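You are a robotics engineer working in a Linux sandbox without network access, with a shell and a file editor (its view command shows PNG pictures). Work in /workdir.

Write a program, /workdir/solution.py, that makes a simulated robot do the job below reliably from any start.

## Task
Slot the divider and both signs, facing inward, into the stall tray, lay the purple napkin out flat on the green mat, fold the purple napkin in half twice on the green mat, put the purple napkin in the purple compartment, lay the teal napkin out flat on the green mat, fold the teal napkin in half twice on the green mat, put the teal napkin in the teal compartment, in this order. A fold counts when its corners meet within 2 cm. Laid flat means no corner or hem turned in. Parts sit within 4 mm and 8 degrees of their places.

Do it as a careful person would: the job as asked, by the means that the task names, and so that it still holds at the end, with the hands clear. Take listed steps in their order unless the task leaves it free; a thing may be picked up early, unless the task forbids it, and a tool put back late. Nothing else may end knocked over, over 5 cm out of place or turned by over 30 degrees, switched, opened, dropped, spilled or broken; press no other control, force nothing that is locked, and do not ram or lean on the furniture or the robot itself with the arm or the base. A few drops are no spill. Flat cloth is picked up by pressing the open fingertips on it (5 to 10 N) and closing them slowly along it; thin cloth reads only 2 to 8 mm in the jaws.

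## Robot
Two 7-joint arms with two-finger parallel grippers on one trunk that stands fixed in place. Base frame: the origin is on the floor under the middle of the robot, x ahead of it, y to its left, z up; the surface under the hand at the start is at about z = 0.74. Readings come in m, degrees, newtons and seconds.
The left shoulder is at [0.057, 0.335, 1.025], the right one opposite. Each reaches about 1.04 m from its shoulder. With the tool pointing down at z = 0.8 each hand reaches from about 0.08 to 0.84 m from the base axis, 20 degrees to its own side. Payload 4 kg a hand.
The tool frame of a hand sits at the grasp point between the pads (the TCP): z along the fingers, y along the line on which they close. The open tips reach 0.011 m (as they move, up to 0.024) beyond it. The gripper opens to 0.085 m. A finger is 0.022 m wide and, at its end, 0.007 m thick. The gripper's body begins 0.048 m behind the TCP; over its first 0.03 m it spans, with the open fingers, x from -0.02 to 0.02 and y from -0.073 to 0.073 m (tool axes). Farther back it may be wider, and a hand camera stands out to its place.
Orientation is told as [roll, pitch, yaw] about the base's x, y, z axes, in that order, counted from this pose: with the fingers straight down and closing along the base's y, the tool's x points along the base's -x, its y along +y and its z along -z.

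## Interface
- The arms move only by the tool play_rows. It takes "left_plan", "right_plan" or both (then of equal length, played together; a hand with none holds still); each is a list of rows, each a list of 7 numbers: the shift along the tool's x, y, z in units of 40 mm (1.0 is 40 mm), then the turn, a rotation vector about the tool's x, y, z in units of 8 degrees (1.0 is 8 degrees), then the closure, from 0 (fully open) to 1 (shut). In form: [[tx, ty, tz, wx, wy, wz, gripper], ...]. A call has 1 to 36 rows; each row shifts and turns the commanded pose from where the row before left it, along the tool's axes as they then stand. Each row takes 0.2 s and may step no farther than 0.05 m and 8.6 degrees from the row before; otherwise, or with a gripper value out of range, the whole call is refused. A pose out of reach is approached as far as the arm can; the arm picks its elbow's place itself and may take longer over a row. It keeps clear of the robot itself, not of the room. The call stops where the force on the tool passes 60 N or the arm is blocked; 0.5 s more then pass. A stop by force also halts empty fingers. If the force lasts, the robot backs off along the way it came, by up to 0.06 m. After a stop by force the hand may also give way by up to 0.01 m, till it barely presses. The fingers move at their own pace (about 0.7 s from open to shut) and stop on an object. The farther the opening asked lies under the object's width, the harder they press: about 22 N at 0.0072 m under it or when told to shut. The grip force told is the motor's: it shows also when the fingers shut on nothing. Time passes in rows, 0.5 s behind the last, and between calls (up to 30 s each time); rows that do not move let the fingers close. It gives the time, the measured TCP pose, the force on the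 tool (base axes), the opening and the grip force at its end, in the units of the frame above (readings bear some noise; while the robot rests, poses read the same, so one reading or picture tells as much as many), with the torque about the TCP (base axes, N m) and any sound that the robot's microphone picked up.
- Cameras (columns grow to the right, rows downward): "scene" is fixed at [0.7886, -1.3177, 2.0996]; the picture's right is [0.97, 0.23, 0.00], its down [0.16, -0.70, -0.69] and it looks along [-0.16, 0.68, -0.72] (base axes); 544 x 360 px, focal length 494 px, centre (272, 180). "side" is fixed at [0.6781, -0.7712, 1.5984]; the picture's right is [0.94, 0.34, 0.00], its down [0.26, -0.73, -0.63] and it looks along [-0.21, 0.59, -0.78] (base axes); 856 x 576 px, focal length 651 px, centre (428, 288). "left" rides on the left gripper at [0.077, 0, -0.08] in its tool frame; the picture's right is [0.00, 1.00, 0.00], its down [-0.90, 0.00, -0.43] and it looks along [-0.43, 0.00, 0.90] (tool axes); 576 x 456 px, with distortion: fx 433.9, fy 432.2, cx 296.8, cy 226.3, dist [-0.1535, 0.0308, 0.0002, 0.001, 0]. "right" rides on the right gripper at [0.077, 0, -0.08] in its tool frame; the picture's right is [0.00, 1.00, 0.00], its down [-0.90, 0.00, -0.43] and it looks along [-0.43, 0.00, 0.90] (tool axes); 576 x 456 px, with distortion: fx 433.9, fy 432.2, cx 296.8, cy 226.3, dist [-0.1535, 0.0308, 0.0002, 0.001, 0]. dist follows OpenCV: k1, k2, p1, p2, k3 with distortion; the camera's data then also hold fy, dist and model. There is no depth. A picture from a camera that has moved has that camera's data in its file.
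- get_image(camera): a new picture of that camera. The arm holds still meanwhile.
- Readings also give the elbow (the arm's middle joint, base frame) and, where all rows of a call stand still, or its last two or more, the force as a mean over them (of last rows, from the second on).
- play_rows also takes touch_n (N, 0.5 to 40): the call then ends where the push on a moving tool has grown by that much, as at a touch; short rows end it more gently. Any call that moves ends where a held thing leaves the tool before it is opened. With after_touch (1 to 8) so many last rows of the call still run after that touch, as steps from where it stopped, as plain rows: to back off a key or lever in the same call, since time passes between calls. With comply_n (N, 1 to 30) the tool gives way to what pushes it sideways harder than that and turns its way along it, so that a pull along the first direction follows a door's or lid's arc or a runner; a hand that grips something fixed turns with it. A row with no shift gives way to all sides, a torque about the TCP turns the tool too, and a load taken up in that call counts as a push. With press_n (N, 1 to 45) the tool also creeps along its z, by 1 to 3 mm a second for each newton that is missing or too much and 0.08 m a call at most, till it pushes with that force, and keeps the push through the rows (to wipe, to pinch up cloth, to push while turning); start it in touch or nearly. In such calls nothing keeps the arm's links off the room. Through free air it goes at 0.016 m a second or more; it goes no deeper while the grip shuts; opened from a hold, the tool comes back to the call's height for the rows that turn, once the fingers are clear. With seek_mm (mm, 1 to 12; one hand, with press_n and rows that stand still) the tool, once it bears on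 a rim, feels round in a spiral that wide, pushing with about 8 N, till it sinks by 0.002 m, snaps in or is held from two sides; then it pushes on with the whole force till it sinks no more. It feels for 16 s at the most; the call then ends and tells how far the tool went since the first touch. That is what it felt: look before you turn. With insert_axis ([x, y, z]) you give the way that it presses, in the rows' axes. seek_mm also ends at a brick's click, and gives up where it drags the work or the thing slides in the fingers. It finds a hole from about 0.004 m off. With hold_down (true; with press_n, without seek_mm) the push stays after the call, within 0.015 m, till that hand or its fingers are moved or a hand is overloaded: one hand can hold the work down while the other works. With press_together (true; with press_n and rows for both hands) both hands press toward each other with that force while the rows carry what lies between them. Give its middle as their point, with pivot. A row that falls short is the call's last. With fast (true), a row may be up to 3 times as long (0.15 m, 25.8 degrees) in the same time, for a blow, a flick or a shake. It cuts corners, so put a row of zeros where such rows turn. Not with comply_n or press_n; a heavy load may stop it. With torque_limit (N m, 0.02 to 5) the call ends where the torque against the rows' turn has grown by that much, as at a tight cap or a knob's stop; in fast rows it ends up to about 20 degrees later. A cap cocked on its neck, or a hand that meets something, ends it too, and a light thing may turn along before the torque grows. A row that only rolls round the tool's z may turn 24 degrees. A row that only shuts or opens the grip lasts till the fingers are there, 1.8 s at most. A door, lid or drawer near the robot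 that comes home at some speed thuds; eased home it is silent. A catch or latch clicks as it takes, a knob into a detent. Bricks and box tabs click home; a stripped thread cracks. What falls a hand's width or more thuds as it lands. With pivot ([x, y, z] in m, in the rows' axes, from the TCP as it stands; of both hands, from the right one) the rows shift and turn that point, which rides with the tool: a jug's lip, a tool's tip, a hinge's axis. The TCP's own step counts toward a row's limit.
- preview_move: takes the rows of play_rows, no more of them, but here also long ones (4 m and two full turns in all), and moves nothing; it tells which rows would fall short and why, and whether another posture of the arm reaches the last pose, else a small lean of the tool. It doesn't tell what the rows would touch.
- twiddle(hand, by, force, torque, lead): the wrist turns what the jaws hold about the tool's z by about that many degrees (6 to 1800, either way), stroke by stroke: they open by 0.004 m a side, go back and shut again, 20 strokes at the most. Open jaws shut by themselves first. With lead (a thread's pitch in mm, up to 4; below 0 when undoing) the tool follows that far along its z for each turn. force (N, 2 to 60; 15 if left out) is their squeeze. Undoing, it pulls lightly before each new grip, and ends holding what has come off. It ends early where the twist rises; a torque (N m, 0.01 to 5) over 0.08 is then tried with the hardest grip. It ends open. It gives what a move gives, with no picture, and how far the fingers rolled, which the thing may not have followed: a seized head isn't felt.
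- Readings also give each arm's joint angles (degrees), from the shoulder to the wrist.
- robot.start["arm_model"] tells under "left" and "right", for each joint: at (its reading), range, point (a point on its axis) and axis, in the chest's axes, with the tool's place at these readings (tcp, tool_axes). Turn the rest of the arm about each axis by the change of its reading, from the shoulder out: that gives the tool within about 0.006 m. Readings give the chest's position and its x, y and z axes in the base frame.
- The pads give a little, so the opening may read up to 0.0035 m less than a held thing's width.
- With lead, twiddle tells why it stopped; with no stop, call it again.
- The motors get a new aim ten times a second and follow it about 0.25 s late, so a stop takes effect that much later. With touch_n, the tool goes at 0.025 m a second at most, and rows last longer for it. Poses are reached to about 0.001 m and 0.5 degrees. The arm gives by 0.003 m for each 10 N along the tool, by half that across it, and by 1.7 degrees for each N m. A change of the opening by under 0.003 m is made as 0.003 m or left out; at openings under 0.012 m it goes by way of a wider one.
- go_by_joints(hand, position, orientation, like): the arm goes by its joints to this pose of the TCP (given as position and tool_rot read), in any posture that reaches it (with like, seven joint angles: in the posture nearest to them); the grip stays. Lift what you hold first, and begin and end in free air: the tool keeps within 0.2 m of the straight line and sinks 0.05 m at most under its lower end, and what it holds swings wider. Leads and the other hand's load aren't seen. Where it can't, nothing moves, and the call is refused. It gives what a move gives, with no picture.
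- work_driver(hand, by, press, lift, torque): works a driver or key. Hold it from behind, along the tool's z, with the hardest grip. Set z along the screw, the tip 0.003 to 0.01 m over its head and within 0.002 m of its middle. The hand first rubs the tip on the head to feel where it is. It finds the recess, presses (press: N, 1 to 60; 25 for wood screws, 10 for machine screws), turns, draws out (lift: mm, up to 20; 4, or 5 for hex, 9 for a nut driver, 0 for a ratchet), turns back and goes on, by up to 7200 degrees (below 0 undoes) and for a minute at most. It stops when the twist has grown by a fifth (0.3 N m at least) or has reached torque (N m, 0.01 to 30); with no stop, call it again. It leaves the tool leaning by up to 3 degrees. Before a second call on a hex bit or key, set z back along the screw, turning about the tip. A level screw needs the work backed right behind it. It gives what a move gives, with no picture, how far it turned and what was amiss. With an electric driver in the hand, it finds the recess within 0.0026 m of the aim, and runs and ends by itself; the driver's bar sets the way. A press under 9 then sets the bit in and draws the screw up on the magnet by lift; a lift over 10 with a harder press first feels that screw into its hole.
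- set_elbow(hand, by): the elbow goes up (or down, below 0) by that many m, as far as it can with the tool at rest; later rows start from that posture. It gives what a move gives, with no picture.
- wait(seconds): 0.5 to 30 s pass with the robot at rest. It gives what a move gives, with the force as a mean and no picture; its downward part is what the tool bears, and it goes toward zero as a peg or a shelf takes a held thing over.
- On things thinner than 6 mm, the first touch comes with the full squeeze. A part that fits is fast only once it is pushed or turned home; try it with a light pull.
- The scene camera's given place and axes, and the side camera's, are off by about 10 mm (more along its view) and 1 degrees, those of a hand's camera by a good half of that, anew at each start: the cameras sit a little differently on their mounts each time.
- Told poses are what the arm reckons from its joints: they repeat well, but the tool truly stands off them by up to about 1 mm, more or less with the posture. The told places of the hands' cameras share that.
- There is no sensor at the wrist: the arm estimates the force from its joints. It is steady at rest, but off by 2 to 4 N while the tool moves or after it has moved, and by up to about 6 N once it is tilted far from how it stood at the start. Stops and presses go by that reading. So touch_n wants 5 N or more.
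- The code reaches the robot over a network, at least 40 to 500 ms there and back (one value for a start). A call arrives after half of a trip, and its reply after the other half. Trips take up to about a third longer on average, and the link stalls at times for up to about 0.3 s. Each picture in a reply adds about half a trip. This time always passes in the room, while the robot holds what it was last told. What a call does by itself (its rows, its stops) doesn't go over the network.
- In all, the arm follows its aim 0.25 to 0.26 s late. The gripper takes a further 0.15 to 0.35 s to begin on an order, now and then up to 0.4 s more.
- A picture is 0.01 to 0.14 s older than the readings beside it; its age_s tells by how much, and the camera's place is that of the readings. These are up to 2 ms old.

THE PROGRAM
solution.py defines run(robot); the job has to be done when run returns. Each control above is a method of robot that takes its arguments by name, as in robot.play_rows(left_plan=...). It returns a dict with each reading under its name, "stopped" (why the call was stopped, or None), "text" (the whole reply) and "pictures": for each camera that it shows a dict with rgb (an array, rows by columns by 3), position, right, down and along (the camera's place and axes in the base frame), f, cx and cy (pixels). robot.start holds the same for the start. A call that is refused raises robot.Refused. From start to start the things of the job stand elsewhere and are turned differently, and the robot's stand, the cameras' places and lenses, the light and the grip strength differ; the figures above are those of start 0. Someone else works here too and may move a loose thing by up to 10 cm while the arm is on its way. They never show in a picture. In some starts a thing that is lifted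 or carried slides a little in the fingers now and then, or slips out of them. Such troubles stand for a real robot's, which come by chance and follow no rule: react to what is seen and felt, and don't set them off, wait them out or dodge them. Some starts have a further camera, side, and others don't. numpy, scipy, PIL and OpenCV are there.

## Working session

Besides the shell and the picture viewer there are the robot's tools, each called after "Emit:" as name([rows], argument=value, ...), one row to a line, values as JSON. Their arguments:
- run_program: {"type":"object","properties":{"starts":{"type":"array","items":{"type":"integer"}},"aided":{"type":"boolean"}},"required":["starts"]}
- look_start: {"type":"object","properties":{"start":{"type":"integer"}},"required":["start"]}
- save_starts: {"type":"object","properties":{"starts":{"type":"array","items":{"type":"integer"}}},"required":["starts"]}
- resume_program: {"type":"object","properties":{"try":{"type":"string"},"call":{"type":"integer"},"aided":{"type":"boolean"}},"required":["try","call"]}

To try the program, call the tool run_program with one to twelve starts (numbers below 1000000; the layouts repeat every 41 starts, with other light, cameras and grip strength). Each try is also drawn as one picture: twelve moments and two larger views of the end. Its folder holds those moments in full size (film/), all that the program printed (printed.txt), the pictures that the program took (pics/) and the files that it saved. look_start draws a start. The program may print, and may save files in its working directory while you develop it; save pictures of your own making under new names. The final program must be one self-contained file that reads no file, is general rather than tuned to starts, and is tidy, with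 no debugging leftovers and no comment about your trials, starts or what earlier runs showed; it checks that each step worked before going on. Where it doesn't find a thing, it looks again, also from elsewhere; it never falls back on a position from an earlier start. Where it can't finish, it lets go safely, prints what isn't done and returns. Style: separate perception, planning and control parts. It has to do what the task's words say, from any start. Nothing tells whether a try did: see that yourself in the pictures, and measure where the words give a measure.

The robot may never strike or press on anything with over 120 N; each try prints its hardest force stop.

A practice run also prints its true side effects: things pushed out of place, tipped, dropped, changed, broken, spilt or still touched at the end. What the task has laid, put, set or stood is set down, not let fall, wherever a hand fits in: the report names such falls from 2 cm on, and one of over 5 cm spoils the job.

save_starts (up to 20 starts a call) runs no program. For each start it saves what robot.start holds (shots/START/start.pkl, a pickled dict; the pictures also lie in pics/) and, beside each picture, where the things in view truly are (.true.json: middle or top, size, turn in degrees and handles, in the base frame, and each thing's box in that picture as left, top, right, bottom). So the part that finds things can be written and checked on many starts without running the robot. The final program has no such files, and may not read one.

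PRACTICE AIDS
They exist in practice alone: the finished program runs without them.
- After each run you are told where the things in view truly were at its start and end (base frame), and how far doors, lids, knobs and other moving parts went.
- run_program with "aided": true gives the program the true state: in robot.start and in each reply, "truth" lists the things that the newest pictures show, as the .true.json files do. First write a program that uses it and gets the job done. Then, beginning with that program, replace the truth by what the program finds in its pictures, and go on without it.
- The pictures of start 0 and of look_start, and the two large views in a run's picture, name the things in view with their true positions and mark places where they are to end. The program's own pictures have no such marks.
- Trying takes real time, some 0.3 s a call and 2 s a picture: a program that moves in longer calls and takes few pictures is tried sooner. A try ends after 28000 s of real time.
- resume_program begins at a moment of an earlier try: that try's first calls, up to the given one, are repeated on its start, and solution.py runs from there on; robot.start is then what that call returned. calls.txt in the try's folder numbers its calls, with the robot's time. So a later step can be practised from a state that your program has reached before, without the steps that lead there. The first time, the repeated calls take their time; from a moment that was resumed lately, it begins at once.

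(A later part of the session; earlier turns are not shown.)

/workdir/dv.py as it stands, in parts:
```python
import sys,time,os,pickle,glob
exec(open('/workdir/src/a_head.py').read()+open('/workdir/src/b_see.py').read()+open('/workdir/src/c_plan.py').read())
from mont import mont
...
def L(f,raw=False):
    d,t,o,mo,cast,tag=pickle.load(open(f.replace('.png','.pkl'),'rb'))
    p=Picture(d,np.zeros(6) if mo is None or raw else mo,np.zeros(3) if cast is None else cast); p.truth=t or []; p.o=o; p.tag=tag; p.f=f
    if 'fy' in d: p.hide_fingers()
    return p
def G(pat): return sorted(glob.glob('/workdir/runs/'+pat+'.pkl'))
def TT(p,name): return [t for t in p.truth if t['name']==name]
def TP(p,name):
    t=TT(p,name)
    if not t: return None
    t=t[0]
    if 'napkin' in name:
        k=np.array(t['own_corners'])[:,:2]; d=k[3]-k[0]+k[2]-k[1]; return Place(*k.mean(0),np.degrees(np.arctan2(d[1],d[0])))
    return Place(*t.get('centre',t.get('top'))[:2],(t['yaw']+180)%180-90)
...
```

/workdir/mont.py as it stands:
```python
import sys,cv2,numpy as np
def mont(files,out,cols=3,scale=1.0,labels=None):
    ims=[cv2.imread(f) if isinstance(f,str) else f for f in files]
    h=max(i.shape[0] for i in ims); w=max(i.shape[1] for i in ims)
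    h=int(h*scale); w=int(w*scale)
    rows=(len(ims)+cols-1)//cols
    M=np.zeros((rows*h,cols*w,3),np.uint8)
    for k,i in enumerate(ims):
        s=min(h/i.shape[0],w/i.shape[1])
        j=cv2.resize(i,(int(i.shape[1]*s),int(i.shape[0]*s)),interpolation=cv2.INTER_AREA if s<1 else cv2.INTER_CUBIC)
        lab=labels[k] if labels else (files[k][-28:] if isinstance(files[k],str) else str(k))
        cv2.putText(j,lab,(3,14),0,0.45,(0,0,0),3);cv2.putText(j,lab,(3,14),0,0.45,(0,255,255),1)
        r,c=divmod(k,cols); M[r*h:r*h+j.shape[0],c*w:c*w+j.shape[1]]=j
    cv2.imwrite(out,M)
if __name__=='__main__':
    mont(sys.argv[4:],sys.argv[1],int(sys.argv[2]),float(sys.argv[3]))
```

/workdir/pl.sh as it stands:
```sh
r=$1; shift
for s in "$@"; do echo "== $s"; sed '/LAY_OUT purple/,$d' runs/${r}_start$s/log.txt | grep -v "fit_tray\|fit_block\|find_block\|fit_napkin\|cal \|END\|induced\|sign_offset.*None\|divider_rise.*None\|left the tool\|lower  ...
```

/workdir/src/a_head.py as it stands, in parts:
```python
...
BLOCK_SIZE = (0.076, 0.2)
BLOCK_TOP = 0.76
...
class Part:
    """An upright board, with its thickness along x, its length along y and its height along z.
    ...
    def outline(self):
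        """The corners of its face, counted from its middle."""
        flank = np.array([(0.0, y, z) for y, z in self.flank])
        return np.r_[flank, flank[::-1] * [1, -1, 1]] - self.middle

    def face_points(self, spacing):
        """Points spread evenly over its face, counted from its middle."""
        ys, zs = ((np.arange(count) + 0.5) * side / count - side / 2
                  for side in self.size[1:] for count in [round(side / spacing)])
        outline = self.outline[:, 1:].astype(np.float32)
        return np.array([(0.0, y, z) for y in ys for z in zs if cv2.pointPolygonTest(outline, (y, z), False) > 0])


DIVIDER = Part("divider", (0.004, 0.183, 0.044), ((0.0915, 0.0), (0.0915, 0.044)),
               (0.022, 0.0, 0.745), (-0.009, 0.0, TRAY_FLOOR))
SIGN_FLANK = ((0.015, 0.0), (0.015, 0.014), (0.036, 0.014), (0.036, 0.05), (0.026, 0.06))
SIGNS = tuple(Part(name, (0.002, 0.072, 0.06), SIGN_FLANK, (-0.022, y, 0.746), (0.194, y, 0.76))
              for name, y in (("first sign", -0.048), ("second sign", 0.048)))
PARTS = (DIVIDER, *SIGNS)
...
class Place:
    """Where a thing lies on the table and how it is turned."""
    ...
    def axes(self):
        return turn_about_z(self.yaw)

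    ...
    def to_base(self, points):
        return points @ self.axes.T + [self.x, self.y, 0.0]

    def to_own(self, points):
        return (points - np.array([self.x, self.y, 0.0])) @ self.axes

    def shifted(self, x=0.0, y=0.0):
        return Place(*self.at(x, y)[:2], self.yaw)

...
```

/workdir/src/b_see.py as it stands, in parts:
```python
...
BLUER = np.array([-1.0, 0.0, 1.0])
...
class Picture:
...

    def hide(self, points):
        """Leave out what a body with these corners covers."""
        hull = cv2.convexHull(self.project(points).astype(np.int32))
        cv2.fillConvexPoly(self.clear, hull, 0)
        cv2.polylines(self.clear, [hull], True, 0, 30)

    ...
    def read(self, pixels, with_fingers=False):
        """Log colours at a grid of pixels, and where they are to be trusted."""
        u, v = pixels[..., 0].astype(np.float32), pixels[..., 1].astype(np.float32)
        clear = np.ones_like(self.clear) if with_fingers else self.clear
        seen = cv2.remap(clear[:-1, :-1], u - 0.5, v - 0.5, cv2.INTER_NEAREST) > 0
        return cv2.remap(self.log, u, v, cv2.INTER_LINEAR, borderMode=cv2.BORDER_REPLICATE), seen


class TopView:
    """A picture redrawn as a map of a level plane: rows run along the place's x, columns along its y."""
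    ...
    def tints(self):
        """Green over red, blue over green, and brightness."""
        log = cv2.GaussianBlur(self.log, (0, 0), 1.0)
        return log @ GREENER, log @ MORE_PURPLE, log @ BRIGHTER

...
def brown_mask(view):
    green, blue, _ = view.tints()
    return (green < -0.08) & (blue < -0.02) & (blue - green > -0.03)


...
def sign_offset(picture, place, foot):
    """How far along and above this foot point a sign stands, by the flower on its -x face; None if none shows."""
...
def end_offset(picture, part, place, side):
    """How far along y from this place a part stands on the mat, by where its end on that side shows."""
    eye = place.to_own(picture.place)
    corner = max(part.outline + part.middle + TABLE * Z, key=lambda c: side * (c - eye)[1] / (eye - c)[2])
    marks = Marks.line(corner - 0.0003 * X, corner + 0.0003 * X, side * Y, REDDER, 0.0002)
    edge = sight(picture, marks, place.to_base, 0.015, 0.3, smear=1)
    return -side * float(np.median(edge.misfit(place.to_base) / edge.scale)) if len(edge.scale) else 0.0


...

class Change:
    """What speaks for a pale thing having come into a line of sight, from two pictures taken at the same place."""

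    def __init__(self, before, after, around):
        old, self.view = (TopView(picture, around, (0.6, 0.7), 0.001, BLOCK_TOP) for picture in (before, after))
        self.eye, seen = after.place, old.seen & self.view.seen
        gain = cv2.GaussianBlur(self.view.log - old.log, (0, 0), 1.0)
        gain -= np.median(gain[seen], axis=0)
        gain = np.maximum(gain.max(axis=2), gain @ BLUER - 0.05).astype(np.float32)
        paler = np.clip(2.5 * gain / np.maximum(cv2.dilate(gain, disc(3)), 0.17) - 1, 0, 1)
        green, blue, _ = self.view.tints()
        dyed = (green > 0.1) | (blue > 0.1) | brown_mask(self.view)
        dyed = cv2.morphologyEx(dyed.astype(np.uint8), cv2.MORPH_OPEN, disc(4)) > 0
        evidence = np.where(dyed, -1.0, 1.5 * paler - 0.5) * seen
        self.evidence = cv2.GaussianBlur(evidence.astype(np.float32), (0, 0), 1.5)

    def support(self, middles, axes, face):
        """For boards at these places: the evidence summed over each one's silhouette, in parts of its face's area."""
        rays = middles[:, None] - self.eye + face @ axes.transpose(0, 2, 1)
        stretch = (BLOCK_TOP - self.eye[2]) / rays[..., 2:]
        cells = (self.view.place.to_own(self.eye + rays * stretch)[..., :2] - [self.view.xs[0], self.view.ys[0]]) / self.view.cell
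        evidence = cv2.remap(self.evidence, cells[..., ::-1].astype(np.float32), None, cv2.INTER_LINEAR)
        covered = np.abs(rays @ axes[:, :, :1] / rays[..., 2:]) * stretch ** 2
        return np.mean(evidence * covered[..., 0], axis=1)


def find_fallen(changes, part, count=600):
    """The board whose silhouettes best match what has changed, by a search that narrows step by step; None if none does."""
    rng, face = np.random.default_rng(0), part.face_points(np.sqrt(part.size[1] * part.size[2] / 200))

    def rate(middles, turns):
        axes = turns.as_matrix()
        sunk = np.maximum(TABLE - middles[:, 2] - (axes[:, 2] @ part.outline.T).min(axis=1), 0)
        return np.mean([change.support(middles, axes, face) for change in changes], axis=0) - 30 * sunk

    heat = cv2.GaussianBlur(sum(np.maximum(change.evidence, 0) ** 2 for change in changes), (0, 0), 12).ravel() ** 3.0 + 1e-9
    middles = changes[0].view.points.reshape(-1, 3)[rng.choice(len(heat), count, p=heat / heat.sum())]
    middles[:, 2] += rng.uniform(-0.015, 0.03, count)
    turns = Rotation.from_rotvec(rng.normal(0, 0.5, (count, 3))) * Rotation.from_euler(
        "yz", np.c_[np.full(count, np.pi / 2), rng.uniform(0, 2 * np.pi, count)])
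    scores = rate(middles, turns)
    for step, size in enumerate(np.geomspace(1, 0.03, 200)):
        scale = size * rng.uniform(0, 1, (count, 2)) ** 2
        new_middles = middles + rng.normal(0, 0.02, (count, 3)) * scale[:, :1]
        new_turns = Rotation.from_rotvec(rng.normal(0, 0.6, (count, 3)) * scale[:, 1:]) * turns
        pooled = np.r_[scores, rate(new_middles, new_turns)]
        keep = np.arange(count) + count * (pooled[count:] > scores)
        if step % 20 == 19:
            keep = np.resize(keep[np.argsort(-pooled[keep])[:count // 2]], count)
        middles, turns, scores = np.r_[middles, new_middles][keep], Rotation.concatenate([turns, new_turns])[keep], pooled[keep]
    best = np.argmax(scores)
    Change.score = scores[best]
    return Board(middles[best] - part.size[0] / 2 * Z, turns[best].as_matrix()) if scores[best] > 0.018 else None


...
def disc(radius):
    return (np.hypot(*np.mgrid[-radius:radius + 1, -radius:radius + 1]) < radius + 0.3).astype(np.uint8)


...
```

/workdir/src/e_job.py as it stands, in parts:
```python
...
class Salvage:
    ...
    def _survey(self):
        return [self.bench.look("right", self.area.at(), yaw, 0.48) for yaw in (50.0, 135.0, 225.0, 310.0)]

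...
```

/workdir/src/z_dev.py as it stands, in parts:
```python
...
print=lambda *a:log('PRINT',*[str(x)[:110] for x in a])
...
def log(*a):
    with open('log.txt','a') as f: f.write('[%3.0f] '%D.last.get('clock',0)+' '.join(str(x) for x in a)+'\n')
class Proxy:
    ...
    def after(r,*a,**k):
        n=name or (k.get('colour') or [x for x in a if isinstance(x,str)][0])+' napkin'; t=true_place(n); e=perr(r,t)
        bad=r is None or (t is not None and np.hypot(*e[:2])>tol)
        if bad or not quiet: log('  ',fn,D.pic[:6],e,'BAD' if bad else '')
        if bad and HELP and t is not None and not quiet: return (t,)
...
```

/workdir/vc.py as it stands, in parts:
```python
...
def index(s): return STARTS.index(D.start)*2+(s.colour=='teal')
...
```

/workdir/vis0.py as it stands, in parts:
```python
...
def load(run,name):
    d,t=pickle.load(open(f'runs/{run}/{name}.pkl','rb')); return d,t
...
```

```bash
cd /workdir && sed -i 's/side \* Y, REDDER, 0.0002)/side * Y, -GREENER, 0.0002)/; s/edge = sight(picture, marks, place.to_base, 0.015, 0.3, smear=1)/edge = sight(picture, marks, place.to_base, 0.015, 0.12, smear=1)/' src/b_see.py && cat > t_eo.py <<'E'
from dv import *
E=[]
for f in G('039_start*/*true_up'):
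    p=L(f); part=DIVIDER if p.tag=='divider' else SIGNS[0]
    tcp=np.array(p.o['right_position']); ts=TT(p,'plywood divider' if part is DIVIDER else 'stall sign'); t=min(ts,key=lambda t:np.linalg.norm(np.array(t['centre'])-tcp)); c=np.array(t['centre'])
    place=Place(tcp[0],tcp[1]-(0.0295 if part is DIVIDER else 0),p.o['right_tool_rot'][2]+90)
    e=end_offset(p,part,place,1); tr=place.to_own(c)
    if part is DIVIDER: E.append((e-tr[1])*1000)
    else: print(f[18:29],'%.1f'%(e*1000),tr*1000,t['tilt'])
print(np.sort(E))
E
python t_eo.py; N=60 W=140 bash pl.sh 039 32 | sed -n 1,30p; grep -n "stop\|SHORT\|REACH" runs/039_start*/log.txt | grep -v "left the tool\|thing left" | cut -c6-330 | head -20
```

```text
[-1.1 -1.1 -1.  -0.9 -0.8 -0.8 -0.8 -0.8 -0.8 -0.7 -0.7 -0.7 -0.7 -0.7 -0.5 -0.4 -0.3 -0.3 -0.3 -0.3 -0.3 -0.3 -0.2 -0.2 -0.2 -0.2 -0.1 -0.1 -0.1 -0.1 -0.1 -0.1 -0.  -0.   0.   0.   0.   0.2  0.2
  0.2  0.2  0.3  0.4  0.4  0.6  0.6  0.6  0.8  0.9  0.9  0.9  1.   1.2  1.3  1.4  1.5  1.6  1.7  1.7  1.8  1.8  2.   2.   2.1  2.1  2.2  2.2  2.2  2.2  2.4  2.4]
== 32
[103] DROP divider 0.37
[115] divider_rise 059_ri [-19.2 -19.6]
[116] divider_rise 061_ri [-19.6 -20. ]
[134] FOUND 069 0.13 [ 623.5 -119.8 783.7] n [-0.88 -0.01 -0.48] [[ 625. -131. 781.] yaw -90.0 tilt 21 [0.76 0.802]]
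[134] catches 26 [r 4 28 270 46]
[159] close right False w 19.6 of 4.0 lean [-0. -0. 0.] tips z 105.3
[159] PRINT  fingers have missed the fallen divider.
[169] divider_rise 082_ri [-19.7 -20. ]
[170] divider_rise 084_ri [-19.4 -19.7]
[188] FOUND 092 0.00 None []
[263] PRINT  divider cannot be gripped.
[273] divider_rise 150_ri [-19.3 -19.6]
[274] divider_rise 152_ri [-19.1 -19.5]
[292] FOUND 160 0.00 None []
[369] PRINT  divider cannot be gripped.
[378] divider_rise 218_ri [-19.4 -19.8]
[380] divider_rise 220_ri [-19.4 -19.7]
[398] FOUND 228 0.00 None []
[473] PRINT  divider cannot be gripped.
[483] divider_rise 286_ri [-19.7 -20.1]
[484] divider_rise 288_ri [-19.5 -19.8]
[502] FOUND 296 0.00 None []
[580] PRINT  divider cannot be gripped.
[590] divider_rise 354_ri [-19.9 -20.2]
[592] divider_rise 356_ri [-19.3 -19.7]
[609] FOUND 364 0.00 None []
[684] PRINT  divider cannot be gripped.
[693] divider_rise 422_ri [-19.9 -20.1]
[695] divider_rise 424_ri [-19.3 -19.7]
039_start28/log.txt:49:[433]    stop 213 stopped in row 2 (right hand): it sank and bears again, or is held fro
039_start28/log.txt:71:[610]    stop 296 stopped in row 2 (right hand): it sank and bears again, or is held fro
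039_start29/log.txt:292:[1978]    stop 1081 stopped in row 2 (right hand): it sank and bears again, or is held fro
039_start29/log.txt:332:[2283]    SHORT 1230 ['press_on_table', 'pinch', 'w', '_gather_corners'] 8.4, 31.7, 114.9, -38.1, 33.7, -23.1] right_elbow: [0.2781, -0.1809, 1.352] right joints allow a turn about the tool's z of: [180.0, -300.0] chest position: [-0.0003, 0.0001, 1.0248] chest axes: [[1.0, 0.0, 0.0004], [0.0, 1.0, -
039_start30/log.txt:258:[1810]    SHORT 1064 ['go', 'let_go', '_close_on', 'w'] angles: [-1.5, 44.3, -24.1, 92.7, 21.7, 48.0, 63.4] right_elbow: [0.3518, -0.344, 1.328] right joints allow a turn about the tool's z of: [300.0, -140.0] chest position: [-0.0001, -0.0001, 1.0248] chest axes: [[1.0, 0.0, 0.0], [0.0, 1.0, 0.0], [
039_start30/log.txt:275:[1910]    SHORT 1108 ['go', 'let_go', '_close_on', 'w'] nt angles: [-0.6, 44.5, -24.0, 92.0, 21.9, 47.9, 63.3] right_elbow: [0.3529, -0.339, 1.3269] right joints allow a turn about the tool's z of: [300.0, -140.0] chest position: [-0.0001, 0.0, 1.0248] chest axes: [[1.0, 0.0, 0.0], [0.0, 1.0, 0.0], [
039_start32/log.txt:185:[1368]    stop 836 stopped in row 13 (right hand): the force on the tool passed its limit
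039_start32/log.txt:186:[1368]    SHORT 836 ['go', '_close_on', 'w', '_catch'] s: [[1.0, 0.0, 0.0002], [0.0, 1.0, 0.0], [-0.0002, 0.0, 1.0]] stops so far: 1, the hardest at 60 N stopped in row 13 (right hand): the force on the tool passed its limit at 60 N (the readings are from after the stop); the commanded pose is now th
039_start33/log.txt:58:[482]    SHORT 249 ['go', 'let_go', '_close_on', 'w']  angles: [13.3, 49.9, 9.3, 74.6, -8.0, 54.1, -80.0] right_elbow: [0.3752, -0.261, 1.2951] right joints allow a turn about the tool's z of: [120.0, -300.0] chest position: [-0.0002, 0.0001, 1.0248] chest axes: [[1.0, 0.0, 0.0], [0.0, 1.0, 0.0], [0.0
039_start34/log.txt:169:[1251]    stop 566 stopped in row 2 (right hand): it sank and bears again, or is held fro
039_start35/log.txt:144:[1068]    stop 481 stopped in row 16 (right hand): the force on the tool passed its limit
039_start37/log.txt:44:[406]    stop 196 stopped in row 2 (right hand): it sank and bears again, or is held fro
039_start38/log.txt:91:[816]    REACH 352 ['go', '_close_on'] .4, -124.9] right_elbow: [0.3839, -0.399, 1.284] right hand out of reach, approached as far as the arm can: row 4 (row 4: joint 4 at its end (1 is at the shoulder); short by 0.005 m and 0.0 degrees) r
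039_start38/log.txt:92:[816]    SHORT 352 ['go', '_close_on', 'w', '_catch'] ow 4 (row 4: joint 4 at its end (1 is at the shoulder); short by 0.005 m and 0.0 degrees) right joints allow a turn about the tool's z of: [80.0, -320.0] chest position: [-0.0001, -0.0001, 1.0249] chest axes: [[1.0, 0.0, 0.0], [0.0, 1.0, 0.0], [0.0
039_start40/log.txt:219:[1363]    REACH 772 ['stay', 'let_go'] 35.0, 44.2] right_elbow: [0.24, -0.5042, 1.3629] right hand out of reach, approached as far as the arm can: row 1 (row 1: the arm can't take that pose from this posture; short by 0.0 m and 3.0 degrees
039_start40/log.txt:389:[2391]    SHORT 1274 ['_lay_down', 'put_away', 'w', 'run'] , 54.2, 44.7, 94.5, -59.5, 76.3, 67.8] right_elbow: [0.4038, -0.332, 1.267] right joints allow a turn about the tool's z of: [250.0, -200.0] chest position: [-0.0009, 0.0009, 1.0249] chest axes: [[1.0, 0.0, 0.0009], [0.0, 1.0, -0.0008], [-0.0
```

```bash
cd /workdir && cat > pp.sh <<'E'
# pp.sh run start from-pattern nlines
sed -n "/$3/,/LAY_OUT purple/p" runs/$1_start$2/log.txt | grep -v "fit_tray\|fit_block\|find_block\|sign_offset.*None\|left the tool\|thing left\|divider_rise\|lower to 7[67]\|fit_napkin" | sed 's/array//g; s/  */ /g; s/np\.\(True\|False\)_/\1/; s/[(),'"'"']//g; s/Trying again: the//; s/lean \[0. 0. 0.\]//' | cut -c1-${W:-150} | head -$4
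E
bash pp.sh 039 35 "DROP second" 34; echo; bash pp.sh 039 38 "DROP second" 30
```

```text
[486] DROP second sign 0.95
[486] PRINT Trying again: induced.
[520] FOUND 262 0.76 [ 574.2 -306.9 762.5] n [0.0 0.39 -0.92] [[ 576. -307. 762.] yaw -56.0 tilt 102 [0.743 0.781]]
[520] catches 2 [r 60 84 122 27]
[550] close right False w 14.0 of 60.0 lean [ -0.3 -23. 0. ] tips z 71.2
[550] PRINT  fingers have missed the fallen second sign.
[582] FOUND 285 0.74 [ 576.6 -304.5 762.9] n [0.01 0.4 -0.91] [[ 578. -304. 763.] yaw -55.0 tilt 103 [0.743 0.783]]
[582] catches 2 [r 60 84 123 27]
[597] SLIDE [ 576.6 -304.5 762.9] [-42.4 -42.4 0. ]
[597] PRINT re was no room for the fingers at the fallen second sign.
[628] FOUND 305 0.75 [ 576.4 -304.8 762.6] n [-0.0 0.4 -0.92] [[ 578. -305. 763.] yaw -54.0 tilt 103 [0.743 0.782]]
[628] catches 2 [r 60 84 123 27]
[655] close right False w 14.0 of 60.0 lean [ 0. -23.7 0. ] tips z 70.6
[655] PRINT  fingers have missed the fallen second sign.
[687] FOUND 328 0.74 [ 577.  -303.6 763.6] n [0.0 0.41 -0.91] [[ 578. -304. 763.] yaw -55.0 tilt 103 [0.743 0.783]]
[687] catches 2 [r 60 84 123 27]
[702] SLIDE [ 577. -303.6 763.6] [-42.4 -42.4 0. ]
[702] PRINT re was no room for the fingers at the fallen second sign.
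[733] FOUND 348 0.75 [ 576.6 -304.1 763.3] n [0.01 0.4 -0.91] [[ 578. -304. 763.] yaw -54.0 tilt 103 [0.743 0.783]]
[733] catches 2 [r 60 84 123 26]
[759] close right False w 13.6 of 60.0 lean [ -0.4 -23.8 0. ] tips z 69.7
[759] PRINT  fingers have missed the fallen second sign.
[791] FOUND 371 0.74 [ 577.1 -303.  763.1] n [0.01 0.41 -0.91] [[ 579. -303. 763.] yaw -56.0 tilt 102 [0.743 0.783]]
[791] catches 2 [r 60 84 122 27]
[806] SLIDE [ 577.1 -303. 763.1] [-42.4 -42.4 0. ]
[806] PRINT re was no room for the fingers at the fallen second sign.
[837] FOUND 391 0.74 [ 577.2 -303.2 763.1] n [-0.0 0.4 -0.91] [[ 579. -303. 763.] yaw -55.0 tilt 103 [0.743 0.783]]
[837] catches 2 [r 60 84 122 27]
[864] close right False w 14.0 of 60.0 lean [ 0. -23.8 0. ] tips z 71.8
[864] PRINT  fingers have missed the fallen second sign.
[896] FOUND 414 0.74 [ 577.3 -302.7 763.5] n [0.0 0.41 -0.91] [[ 579. -302. 763.] yaw -56.0 tilt 103 [0.743 0.783]]
[896] catches 2 [r 60 84 122 27]
[910] SLIDE [ 577.3 -302.7 763.5] [-42.4 -42.4 0. ]
[910] PRINT re was no room for the fingers at the fallen second sign.

[1069] DROP second sign 0.79
[1069] PRINT Trying again: induced.
[1104] FOUND 476 0.79 [ 597.2 -233.4 743.4] n [0.04 -0.07 -1.0] [[ 595. -234. 741.] yaw -90.0 tilt 90 [0.74 0.742]]
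[1104] catches 6 [r 60 84 269 -2]
[1121] close right True w 55.3 of 60.0 lean [-1.1 1.9 0. ] tips z -2.2
[1129] PRINT  second sign has slipped out of the fingers.
[1166] FOUND 500 0.81 [ 604.2 -233.5 743.5] n [0.03 -0.07 -1.0] [[ 602. -234. 741.] yaw -90.0 tilt 90 [0.74 0.742]]
[1166] catches 6 [r 60 84 270 -3]
[1190] close right False w 14.0 of 60.0  tips z 63.3
[1190] PRINT  fingers have missed the fallen second sign.
[1224] FOUND 525 0.83 [ 618.8 -233.8 743.5] n [0.02 -0.07 -1.0] [[ 617. -234. 741.] yaw -91.0 tilt 90 [0.74 0.742]]
[1224] catches 6 [r 60 84 269 -2]
[1241] SLIDE [ 618.8 -233.8 743.5] [-86.9 23.3 0. ]
[1241] PRINT re was no room for the fingers at the fallen second sign.
[1277] FOUND 545 0.85 [ 555.6 -218.2 741.6] n [0.02 0.01 -1.0] [[ 553. -219. 741.] yaw -94.0 tilt 90 [0.74 0.742]]
[1277] catches 6 [r 60 84 266 -3]
[1305] close right False w 53.5 of 60.0  tips z 61.6
[1305] PRINT  fingers have missed the fallen second sign.
[1339] FOUND 571 0.83 [ 568.3 -218.  741.2] n [0.02 0.01 -1.0] [[ 566. -219. 741.] yaw -96.0 tilt 90 [0.74 0.742]]
[1339] catches 6 [r 60 84 264 -2]
[1355] SLIDE [ 568.3 -218. 741.2] [-26. 15. 0.]
[1355] PRINT re was no room for the fingers at the fallen second sign.
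[1391] FOUND 591 0.87 [ 551.6 -207.9 741.4] n [-0.0 0.01 -1.0] [[ 549. -208. 741.] yaw -96.0 tilt 90 [0.74 0.742]]
[1391] catches 12 [r 60 84 265 -3]
[1417] close right False w 32.0 of 60.0 lean [ 0.3 -0.3 0. ] tips z 60.1
[1417] PRINT  fingers have missed the fallen second sign.
[1451] FOUND 616 0.86 [ 559.9 -208.8 742. ] n [0.01 -0.0 -1.0] [[ 557. -209. 741.] yaw -95.0 tilt 90 [0.74 0.742]]
[1451] catches 12 [r 72 85 175 -2]
[1467] SLIDE [ 559.9 -208.8 742. ] [-30. 0. 0.]
[1467] PRINT re was no room for the fingers at the fallen second sign.
```

```bash
cd /workdir && ls runs/039_start32/*.png | sed -n 20,42p | xargs -n1 basename | tr '\n' ' '; sed -n '/FOUND 092/,/FOUND 160/p' runs/039_start32/log.txt | cut -c1-120 | head -20; python mont.py v/a.png 3 0.8 runs/039_start32/069*.png runs/039_start32/092*.png runs/039_start32/09[6-9]*.png runs/039_start32/10[0-2]*.png
```

```text
040_ri_locate_tray.png 042_ri_locate_block.png 044_ri_take.png 059_ri_locate_tray.png 061_ri_locate_tray.png 063_ri_survey.png 065_ri_survey.png 067_ri_survey.png 069_ri_survey.png 082_ri_locate_tray.png 084_ri_locate_tray.png 086_ri_survey.png 088_ri_survey.png 090_ri_survey.png 092_ri_survey.png 094_ri_locate_tray.png 096_ri_locate_block.png 098_ri_take.png 1000_ri_survey.png 1002_ri_survey.png 1015_ri_locate_tray.png 1017_ri_locate_tray.png 1019_ri_survey.png [188]   FOUND 092 0.00 None []
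[196]    fit_tray 094_ri [-0.3 -0.4  0. ] 
[199]    fit_block 096_ri [ 0.6 -0.9 -0.1] 
[213]    fit_tray 107_ri [-0.4 -0.7  0. ] 
[217]    fit_block 109_ri [ 0.6 -0.7 -0.1] 
[230]    fit_tray 120_ri [-0.3 -0.6  0. ] 
[234]    fit_block 122_ri [ 0.8 -0.4 -0.1] 
[248]    fit_tray 133_ri [-0.6 -0.5 -0. ] 
[251]    fit_block 135_ri [ 0.8 -0.7 -0.1] 
[263] PRINT Trying again: the divider cannot be gripped.
[273]    fit_tray 150_ri [-0.3 -0.8 -0. ] 
[273]    divider_rise 150_ri [-19.3 -19.6]
[274]    fit_tray 152_ri [-0.3 -0.5 -0. ] 
[274]    divider_rise 152_ri [-19.1 -19.5]
[292]   FOUND 160 0.00 None []
```

View /workdir/v/a.png

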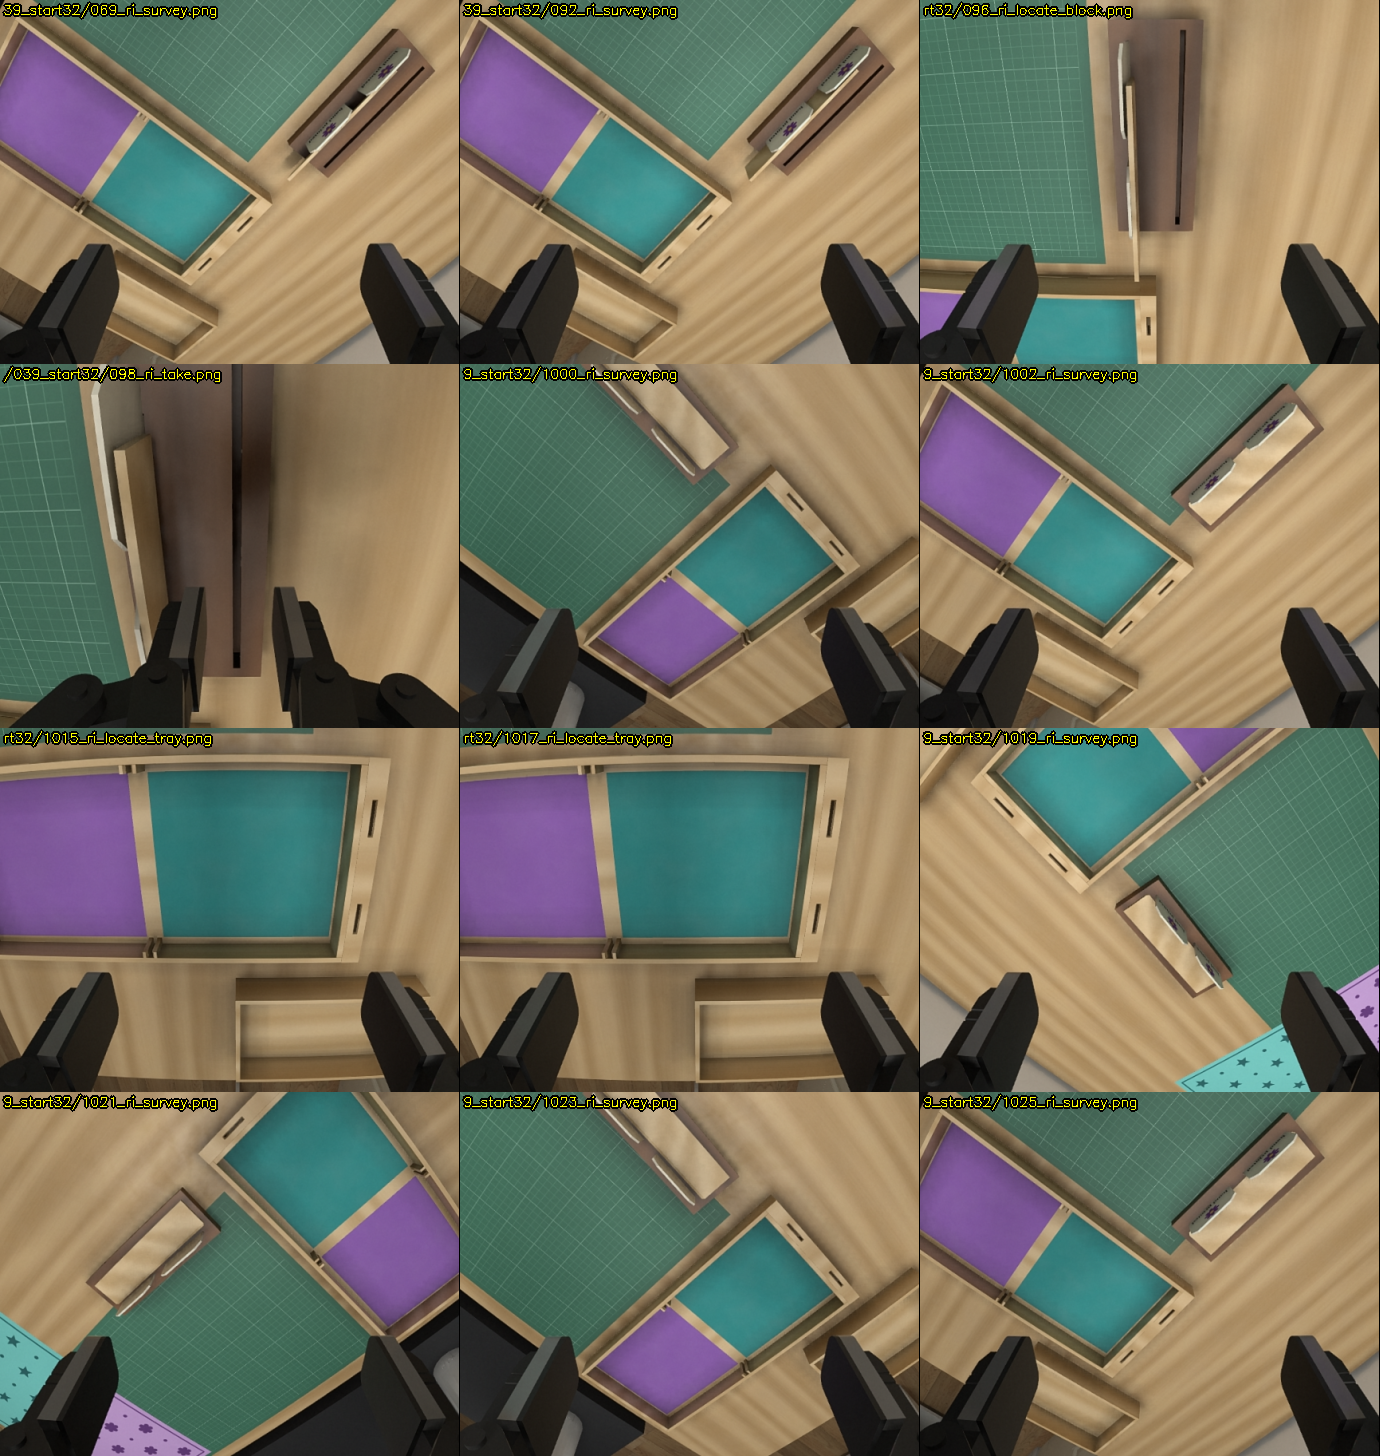

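```bash
cd /workdir && python - <<'E'
def sub(f,a,b):
    s=open(f).read(); assert s.count(a)==1,(f,a,s.count(a)); open(f,'w').write(s.replace(a,b))
def between(f,a,b,new):
    s=open(f).read(); i=s.index(a); j=s.index(b,i); open(f,'w').write(s[:i]+new+s[j:])
f='src/a_head.py'
sub(f,'''

DIVIDER = Part(''','''
    def skin(self):
        """Points on its face and its rim, each with an area along its normal, in parts of the face's area."""
        spacing = np.sqrt(self.size[1] * self.size[2] / 200)
        face = self.face_points(spacing)
        points, areas = list(face), [X / len(face)] * len(face)
        for start, side in zip(self.outline, np.roll(self.outline, -1, axis=0) - self.outline):
            count = int(np.linalg.norm(side) / spacing) + 1
            points += [start + side * (i + 0.5) / count for i in range(count)]
            areas += [np.cross(X, side / count) * self.size[0] / 2 / (len(face) * spacing ** 2)] * count
        return np.array(points), np.array(areas)


DIVIDER = Part(''')
f='src/b_see.py'
sub(f,'def hide(self, points):','def hide(self, points, margin=15):')
sub(f,'cv2.polylines(self.clear, [hull], True, 0, 30)','cv2.polylines(self.clear, [hull], True, 0, 2 * margin)')
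sub(f,"evidence = np.where(dyed, -1.0, 1.5 * paler - 0.5) * seen","evidence = np.where(dyed, -1.0 * self.view.seen, (1.5 * paler - 0.5) * seen)")
sub(f,'''    def support(self, middles, axes, face):''','''    def support(self, middles, axes, skin):''')
sub(f,'''        rays = middles[:, None] - self.eye + face @ axes.transpose(0, 2, 1)
''','''        points, areas = (own @ axes.transpose(0, 2, 1) for own in skin)
        rays = middles[:, None] - self.eye + points
''')
sub(f,'''        covered = np.abs(rays @ axes[:, :, :1] / rays[..., 2:]) * stretch ** 2
        return np.mean(evidence * covered[..., 0], axis=1)''','''        covered = np.abs(np.einsum("ijk,ijk->ij", rays, areas) / rays[..., 2]) * stretch[..., 0] ** 2
        return np.sum(evidence * covered, axis=1)''')
sub(f,"rng, face = np.random.default_rng(0), part.face_points(np.sqrt(part.size[1] * part.size[2] / 200))","rng, skin = np.random.default_rng(0), part.skin()")
sub(f,"change.support(middles, axes, face)","change.support(middles, axes, skin)")
E
cat t_ff.py t_ff2.py
```

```text
from dv import *
def cases(run):
    for d in sorted(glob.glob('/workdir/runs/%s_start*'%run)):
        fs=sorted(glob.glob(d+'/*_survey.pkl')); groups={}
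        for f in fs:
            tag=pickle.load(open(f,'rb'))[5]; groups.setdefault(tag,[]).append(f)
        for tag,g in groups.items():
            part=[p for p in PARTS if p.name==tag][0]
            for k in range(3,len(g)-2,3):
                b,a=[L(f) for f in g[:3]],[L(f) for f in g[k:k+3]]
                name='plywood divider' if part is DIVIDER else 'stall sign'
                old=[t['centre'] for p in b for t in TT(p,name)]
                new=[t for p in a for t in TT(p,name) if min([np.linalg.norm(np.array(t['centre'])-o) for o in old]+[1])>0.0025]
                T=TP(b[1],'stall tray'); B=TB(b[1]) if TT(b[1],'sign block') or TT(b[1],'stall sign') else None
                yield os.path.basename(d)[9:]+' '+tag,part,b,a,(new[0] if new else None),T,B
if __name__=='__main__':
    ims=[]
    for n,part,b,a,t,T,B in cases('036'):
        print(n,t and (t['centre'],t['yaw'],t['tilt'],t['foot_top_z']))
        c=Place(*(t['centre'][:2] if t else (B.x,B.y))); row=[]
        for k in (1,):
            vb,va=(TopView(p[k],c,(0.2,0.24),0.001,0.755) for p in (b,a))
            d=va.log-vb.log; d-=np.median(d[va.seen],axis=0)
            row+=[np.clip(np.exp(va.log)-15,0,255),np.clip(128+d*250,0,255)*va.seen[...,None]]
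        im=np.hstack(row).astype(np.uint8)[...,::-1].copy(); cv2.putText(im,n,(2,12),0,0.45,(0,255,255),1); ims.append(im)
    while len(ims)%4: ims.append(ims[0]*0)
    cv2.imwrite('v/a.png',np.vstack([np.hstack(ims[i:i+4]) for i in range(0,len(ims),4)]))
from t_ff import *
ims=[]
for n,part,b,a,t,T,B in cases(sys.argv[1]):
    t0=time.time(); around=Place(*((b[1].place-b[1].axes[:,2]*0)[:2]),0); around=Place(T.x+0.1025,T.y+0.125)
    ch=[Change(x,y,around) for x,y in zip(b,a)]; r=find_fallen(ch,part)
    if r is None: print(n,None,'%.2f'%Change.score,t); continue
    zs=(part.outline@r.axes.T+r.middle)[:,2]
    print('%-15s %.2f'%(n,Change.score),t and (r.middle-t['centre'])*1000,'tilt %.0f'%np.degrees(np.arccos(r.axes[2,2])),t and t['tilt'],np.array([zs.min(),zs.max()])*1000,t and t['foot_top_z'],'%.1fs'%(time.time()-t0))
    p=a[0]; px=p.project(part.outline@r.axes.T+r.middle); im=np.clip(p.rgb,0,255).astype(np.uint8)[...,::-1]; c=px.mean(0)
    M=np.float32([[1.3,0,120-1.3*c[0]],[0,1.3,120-1.3*c[1]]]); im=cv2.warpAffine(im,M,(240,240)); cv2.polylines(im,[np.int32((px-c)*1.3*8+120*8)],True,(0,0,255),1,cv2.LINE_AA,3); cv2.putText(im,n,(2,12),0,0.45,(0,255,255),1); ims.append(im)
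while len(ims)%6: ims.append(ims[0]*0)
cv2.imwrite('v/a.png',np.vstack([np.hstack(ims[i:i+6]) for i in range(0,len(ims),6)]))
```

```bash
cd /workdir && cat > t_f5.py <<'E'
from dv import *
from multiprocessing import Pool
def jobs(run,most):
    for d in sorted(glob.glob('/workdir/runs/%s_start*'%run)):
        fs=sorted(glob.glob(d+'/*_survey.pkl'),key=lambda f:int(os.path.basename(f).split('_')[0])); groups={}
        for f in fs: groups.setdefault(pickle.load(open(f,'rb'))[5],[]).append(f)
        for tag,g in groups.items():
            for k in list(range(4,len(g)-3,4))[:most(d,tag)]: yield d[-2:]+' '+tag[:3]+str(k//4),tag,g[:4],g[k:k+4]
def work(j):
    n,tag,b,a=j; part=[p for p in PARTS if p.name==tag][0]; b,a=[L(f) for f in b],[L(f) for f in a]
    name='plywood divider' if part is DIVIDER else 'stall sign'
    old=[t['centre'] for p in b for t in TT(p,name)]
    new=[t for p in a for t in TT(p,name) if min([np.linalg.norm(np.array(t['centre'])-o) for o in old]+[1])>0.006]; t=new[0] if new else None
    T=next(filter(None,(TP(p,'stall tray') for p in a))); sg=max((t for p in b for t in TT(p,'stall sign') if t['tilt']<3),key=lambda t:t['centre'][1])
    B=Place(*sg['centre'][:2],(sg['yaw']+180)%180-90).shifted(0.022,-0.048)
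    if len(sys.argv)<3:
        for p in b: p.hide(B.to_base(np.maximum(part.corners+part.stand,[-1,-1,BLOCK_TOP])),2)
    t0=time.time(); around=Place((T.x+B.x)/2,(T.y+B.y)/2)
    r=find_fallen([Change(x,y,around) for x,y in zip(b,a)],part)
    if r is None: print(n,None,'%.3f'%Change.score,t and (t['centre'],t['tilt'])); return
    zs=(part.outline@r.axes.T+r.middle)[:,2]
    print('%-8s %.2f'%(n,Change.score),t and (r.middle-t['centre'])*1000,'tilt %.0f'%np.degrees(np.arccos(r.axes[2,2])),t and t['tilt'],np.array([zs.min(),zs.max()]).round(3)*1000,t and t['foot_top_z'],'%.0fs'%(time.time()-t0),flush=True)
    return n,part.name,r.middle,r.axes,(T.x,T.y,T.yaw),(B.x,B.y,B.yaw)
if __name__=='__main__':
    cv2.setNumThreads(1)
    J=list(jobs(sys.argv[1],lambda d,tag:2 if d[-2:]=='32' and tag=='divider' else 1))
    with Pool(2) as P: R=[r for r in P.map(work,J,1) if r]
    pickle.dump(R,open('v/boards%s.pkl'%sys.argv[1],'wb'))
E
OMP_NUM_THREADS=1 OPENBLAS_NUM_THREADS=1 python t_f5.py 039 | sort
```

```text
28 div1  0.51 [-1.  -3.8  1.5] tilt 90 90 [749. 790.] [0.745, 0.791] 8s
28 fir1  0.61 [-1.9 -4.2  5.3] tilt 93 90 [744. 748.] [0.74, 0.742] 7s
28 sec1  0.20 [-0.9 -5.2  0.8] tilt 37 36 [740. 814.] [0.729, 0.819] 7s
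29 div1 None 0.000 None
29 fir1  0.14 [-1.9 -0.4  1.2] tilt 18 20 [756. 820.] [0.751, 0.822] 6s
29 sec1  0.79 [-1.5 -1.1  1.5] tilt 89 90 [762. 763.] [0.76, 0.762] 5s
30 div1  0.67 [-0.5  1.1 -0.9] tilt 84 90 [739. 744.] [0.74, 0.744] 7s
30 fir1  0.81 [-0.3  1.5  2.3] tilt 91 90 [741. 746.] [0.74, 0.742] 5s
30 sec1 None 0.000 None
31 div1  0.48 [ 1.4 -0.3  0.9] tilt 88 89 [747. 791.] [0.745, 0.792] 7s
31 fir1 None 0.000 None
31 sec1  0.82 [ 1.1 -2.3  1.7] tilt 88 90 [742. 744.] [0.74, 0.742] 6s
32 div1  0.14 [-1.5  6.8  2.6] tilt 22 21 [763. 804.] [0.76, 0.802] 7s
32 div2 None 0.000 ([0.619, -0.132, 0.782], 0)
32 fir1  0.51 None tilt 123 None [762. 802.] None 6s
32 sec1 None 0.000 None
33 div1  0.86 [-0.6  0.9 -0.4] tilt 88 88 [742. 780.] [0.74, 0.782] 7s
33 fir1  0.47 [ 0.8  0.2 -1. ] tilt 126 126 [740. 776.] [0.74, 0.777] 6s
33 sec1  0.73 [-0.4  0.5  1.5] tilt 90 90 [742. 743.] [0.74, 0.742] 6s
34 div1  0.48 [-2.2 -7.6 24.2] tilt 127 90 [772. 800.] [0.76, 0.764] 7s
34 fir1  0.65 [0.7 2.3 0.7] tilt 52 54 [745. 783.] [0.744, 0.782] 6s
34 sec1  0.68 [0.5 1.5 1.3] tilt 92 90 [761. 763.] [0.76, 0.762] 6s
35 div1  0.66 [-3.2 -1.1 -0.1] tilt 81 90 [738. 746.] [0.74, 0.744] 7s
35 fir1  0.12 [-2.1  0.1  2.8] tilt 47 48 [742. 820.] [0.731, 0.824] 6s
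35 sec1  0.77 [-1.8  0.1  0.2] tilt 103 102 [745. 778.] [0.743, 0.781] 6s
36 div1  0.64 [-1.  -1.1 -1. ] tilt 96 90 [739. 744.] [0.74, 0.744] 7s
36 fir1  0.80 [ 0.1 -1.2  1.3] tilt 91 90 [742. 743.] [0.74, 0.742] 6s
36 sec1  0.81 [-0.1 -0.7  0.9] tilt 89 90 [741. 743.] [0.74, 0.742] 6s
37 div1  0.90 [ 0.6 -1.3 -0.6] tilt 94 88 [741. 800.] [0.74, 0.802] 8s
37 fir1  0.62 [ 1.7 -0.6  2.5] tilt 93 90 [742. 745.] [0.74, 0.742] 7s
37 sec1 None 0.000 None
38 div1  0.84 [2.2 0.  0.2] tilt 87 88 [743. 778.] [0.74, 0.78] 8s
38 fir1  0.79 [ 2. -0. -0.] tilt 113 113 [741. 765.] [0.74, 0.766] 7s
38 sec1  0.79 [2.2 0.5 2. ] tilt 90 90 [741. 745.] [0.74, 0.742] 6s
40 div1  0.66 [ 0.5 -1.8 -0.9] tilt 85 87 [745. 795.] [0.745, 0.797] 8s
40 fir1  0.51 [1.  0.4 1.2] tilt 90 90 [761. 763.] [0.76, 0.762] 6s
40 sec1  0.75 [ 0.1 -0.2  0.4] tilt 127 126 [746. 782.] [0.745, 0.782] 6s
```

```bash
cd /workdir && python - <<'E'
def sub(f,a,b):
    s=open(f).read(); assert s.count(a)==1,(f,a,s.count(a)); open(f,'w').write(s.replace(a,b))
def between(f,a,b,new):
    s=open(f).read(); i=s.index(a); j=s.index(b,i); open(f,'w').write(s[:i]+new+s[j:])
f='src/b_see.py'
between(f,'class Change:','    def support(','''class Change:
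    """What speaks for a pale thing having come into a line of sight, from two pictures taken at the same place.

    Where the earlier picture is hidden, the block's top is taken to have been bare.
    """

    def __init__(self, before, after, around, block):
        old, self.view = (TopView(picture, around, (0.6, 0.7), 0.001, BLOCK_TOP) for picture in (before, after))
        self.eye, compared = after.place, old.seen & self.view.seen
        gain = cv2.GaussianBlur(self.view.log - old.log, (0, 0), 1.0)
        gain -= np.median(gain[compared], axis=0)
        on_block = np.all(np.abs(block.to_own(old.points)[..., :2]) < np.array(BLOCK_SIZE) / 2 - 0.002, axis=-1)
        bare = on_block & self.view.seen & ~compared
        if (on_block & compared).any():
            gain[bare] = self.view.log[bare] - np.median(self.view.log[on_block & compared] - gain[on_block & compared], axis=0)
        gain = np.maximum(gain.max(axis=2), gain @ BLUER - 0.05).astype(np.float32)
        paler = np.clip(2.5 * gain / np.maximum(cv2.dilate(gain, disc(3)), 0.17) - 1, 0, 1)
        green, blue, _ = self.view.tints()
        dyed = (green > 0.1) | (blue > 0.1) | brown_mask(self.view)
        dyed = cv2.morphologyEx(dyed.astype(np.uint8), cv2.MORPH_OPEN, disc(4)) > 0
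        evidence = np.where(dyed, -1.0 * self.view.seen, (1.5 * paler - 0.5) * (compared | bare))
        self.evidence = cv2.GaussianBlur(evidence.astype(np.float32), (0, 0), 1.5)

''')
between(f,'    turns = Rotation.from_rotvec(rng.normal(0, 0.5','    scores = rate(middles, turns)','''    flat = Rotation.from_rotvec(rng.normal(0, 0.5, (count, 3))) * Rotation.from_euler(
        "yz", np.c_[np.full(count, np.pi / 2), rng.uniform(0, 2 * np.pi, count)])
    upright = Rotation.from_rotvec(rng.normal(0, 0.1, (count, 3)))
    turns = Rotation.concatenate([flat[::2], upright[::2]])
''')
E
sed -i 's/Change(x,y,around)/Change(x,y,around,B)/; s/^    if r is None: print/    if n[:2] in("32","34","29") and "div" in n: cv2.imwrite("v\/e%s.png"%n.replace(" ",""),np.hstack([np.clip(128+120*Change(x,y,around,B).evidence[330:480,330:620].T,0,255) for x,y in zip(b,a)]))\n    if r is None: print/' t_f5.py; OMP_NUM_THREADS=1 OPENBLAS_NUM_THREADS=1 python t_f5.py 039 | sort | grep "^29\|^3[0-24]\|^37\|28"; python mont.py v/a.png 2 1 v/e29div1.png v/e32div1.png v/e32div2.png v/e34div1.png
```

```text
28 div1  0.51 [-0.8 -3.8  1.5] tilt 89 90 [748. 791.] [0.745, 0.791] 8s
28 fir1  0.61 [-1.9 -4.2  5.2] tilt 93 90 [744. 748.] [0.74, 0.742] 6s
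28 sec1  0.20 [-0.9 -5.2  1. ] tilt 36 36 [741. 815.] [0.729, 0.819] 6s
29 div1 None 0.000 None
29 fir1  0.17 [-1.9 -0.4  2.1] tilt 19 20 [757. 821.] [0.751, 0.822] 6s
29 sec1  0.79 [-1.4 -1.2  1.3] tilt 89 90 [762. 763.] [0.76, 0.762] 6s
30 div1  0.67 [-0.6  1.3 -0.8] tilt 97 90 [738. 744.] [0.74, 0.744] 8s
30 fir1  0.81 [-0.2  1.4  2.3] tilt 90 90 [741. 746.] [0.74, 0.742] 6s
30 sec1  0.12 None tilt 2 None [749. 810.] None 6s
31 div1  0.48 [ 1.4 -0.2  0.8] tilt 87 89 [746. 791.] [0.745, 0.792] 8s
31 fir1  0.12 None tilt 0 None [749. 809.] None 6s
31 sec1  0.82 [ 1.2 -2.3  1.6] tilt 88 90 [742. 744.] [0.74, 0.742] 6s
32 div1  0.14 [-1.4  6.8  2.4] tilt 22 21 [762. 804.] [0.76, 0.802] 8s
32 div2 None 0.000 ([0.619, -0.132, 0.782], 0)
32 fir1  0.52 None tilt 118 None [751. 788.] None 6s
32 sec1  0.04 None tilt 1 None [750. 811.] None 6s
34 div1  0.63 [0.8 0.9 6.6] tilt 74 90 [762. 775.] [0.76, 0.764] 7s
34 fir1  0.65 [0.7 2.2 0.7] tilt 52 54 [745. 783.] [0.744, 0.782] 6s
34 sec1  0.71 [0.3 1.4 1.5] tilt 91 90 [762. 763.] [0.76, 0.762] 6s
37 div1  0.90 [ 0.7 -1.3 -0.7] tilt 94 88 [741. 800.] [0.74, 0.802] 9s
37 fir1  0.62 [ 1.6 -0.4  2.8] tilt 93 90 [742. 746.] [0.74, 0.742] 7s
37 sec1  0.08 None tilt 5 None [749. 812.] None 6s[ WARN:0@16.291] global loadsave.cpp:1063 imwrite_ Unsupported depth image for selected encoder is fallbacked to CV_8U.
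[ WARN:0@47.305] global loadsave.cpp:1063 imwrite_ Unsupported depth image for selected encoder is fallbacked to CV_8U.
```

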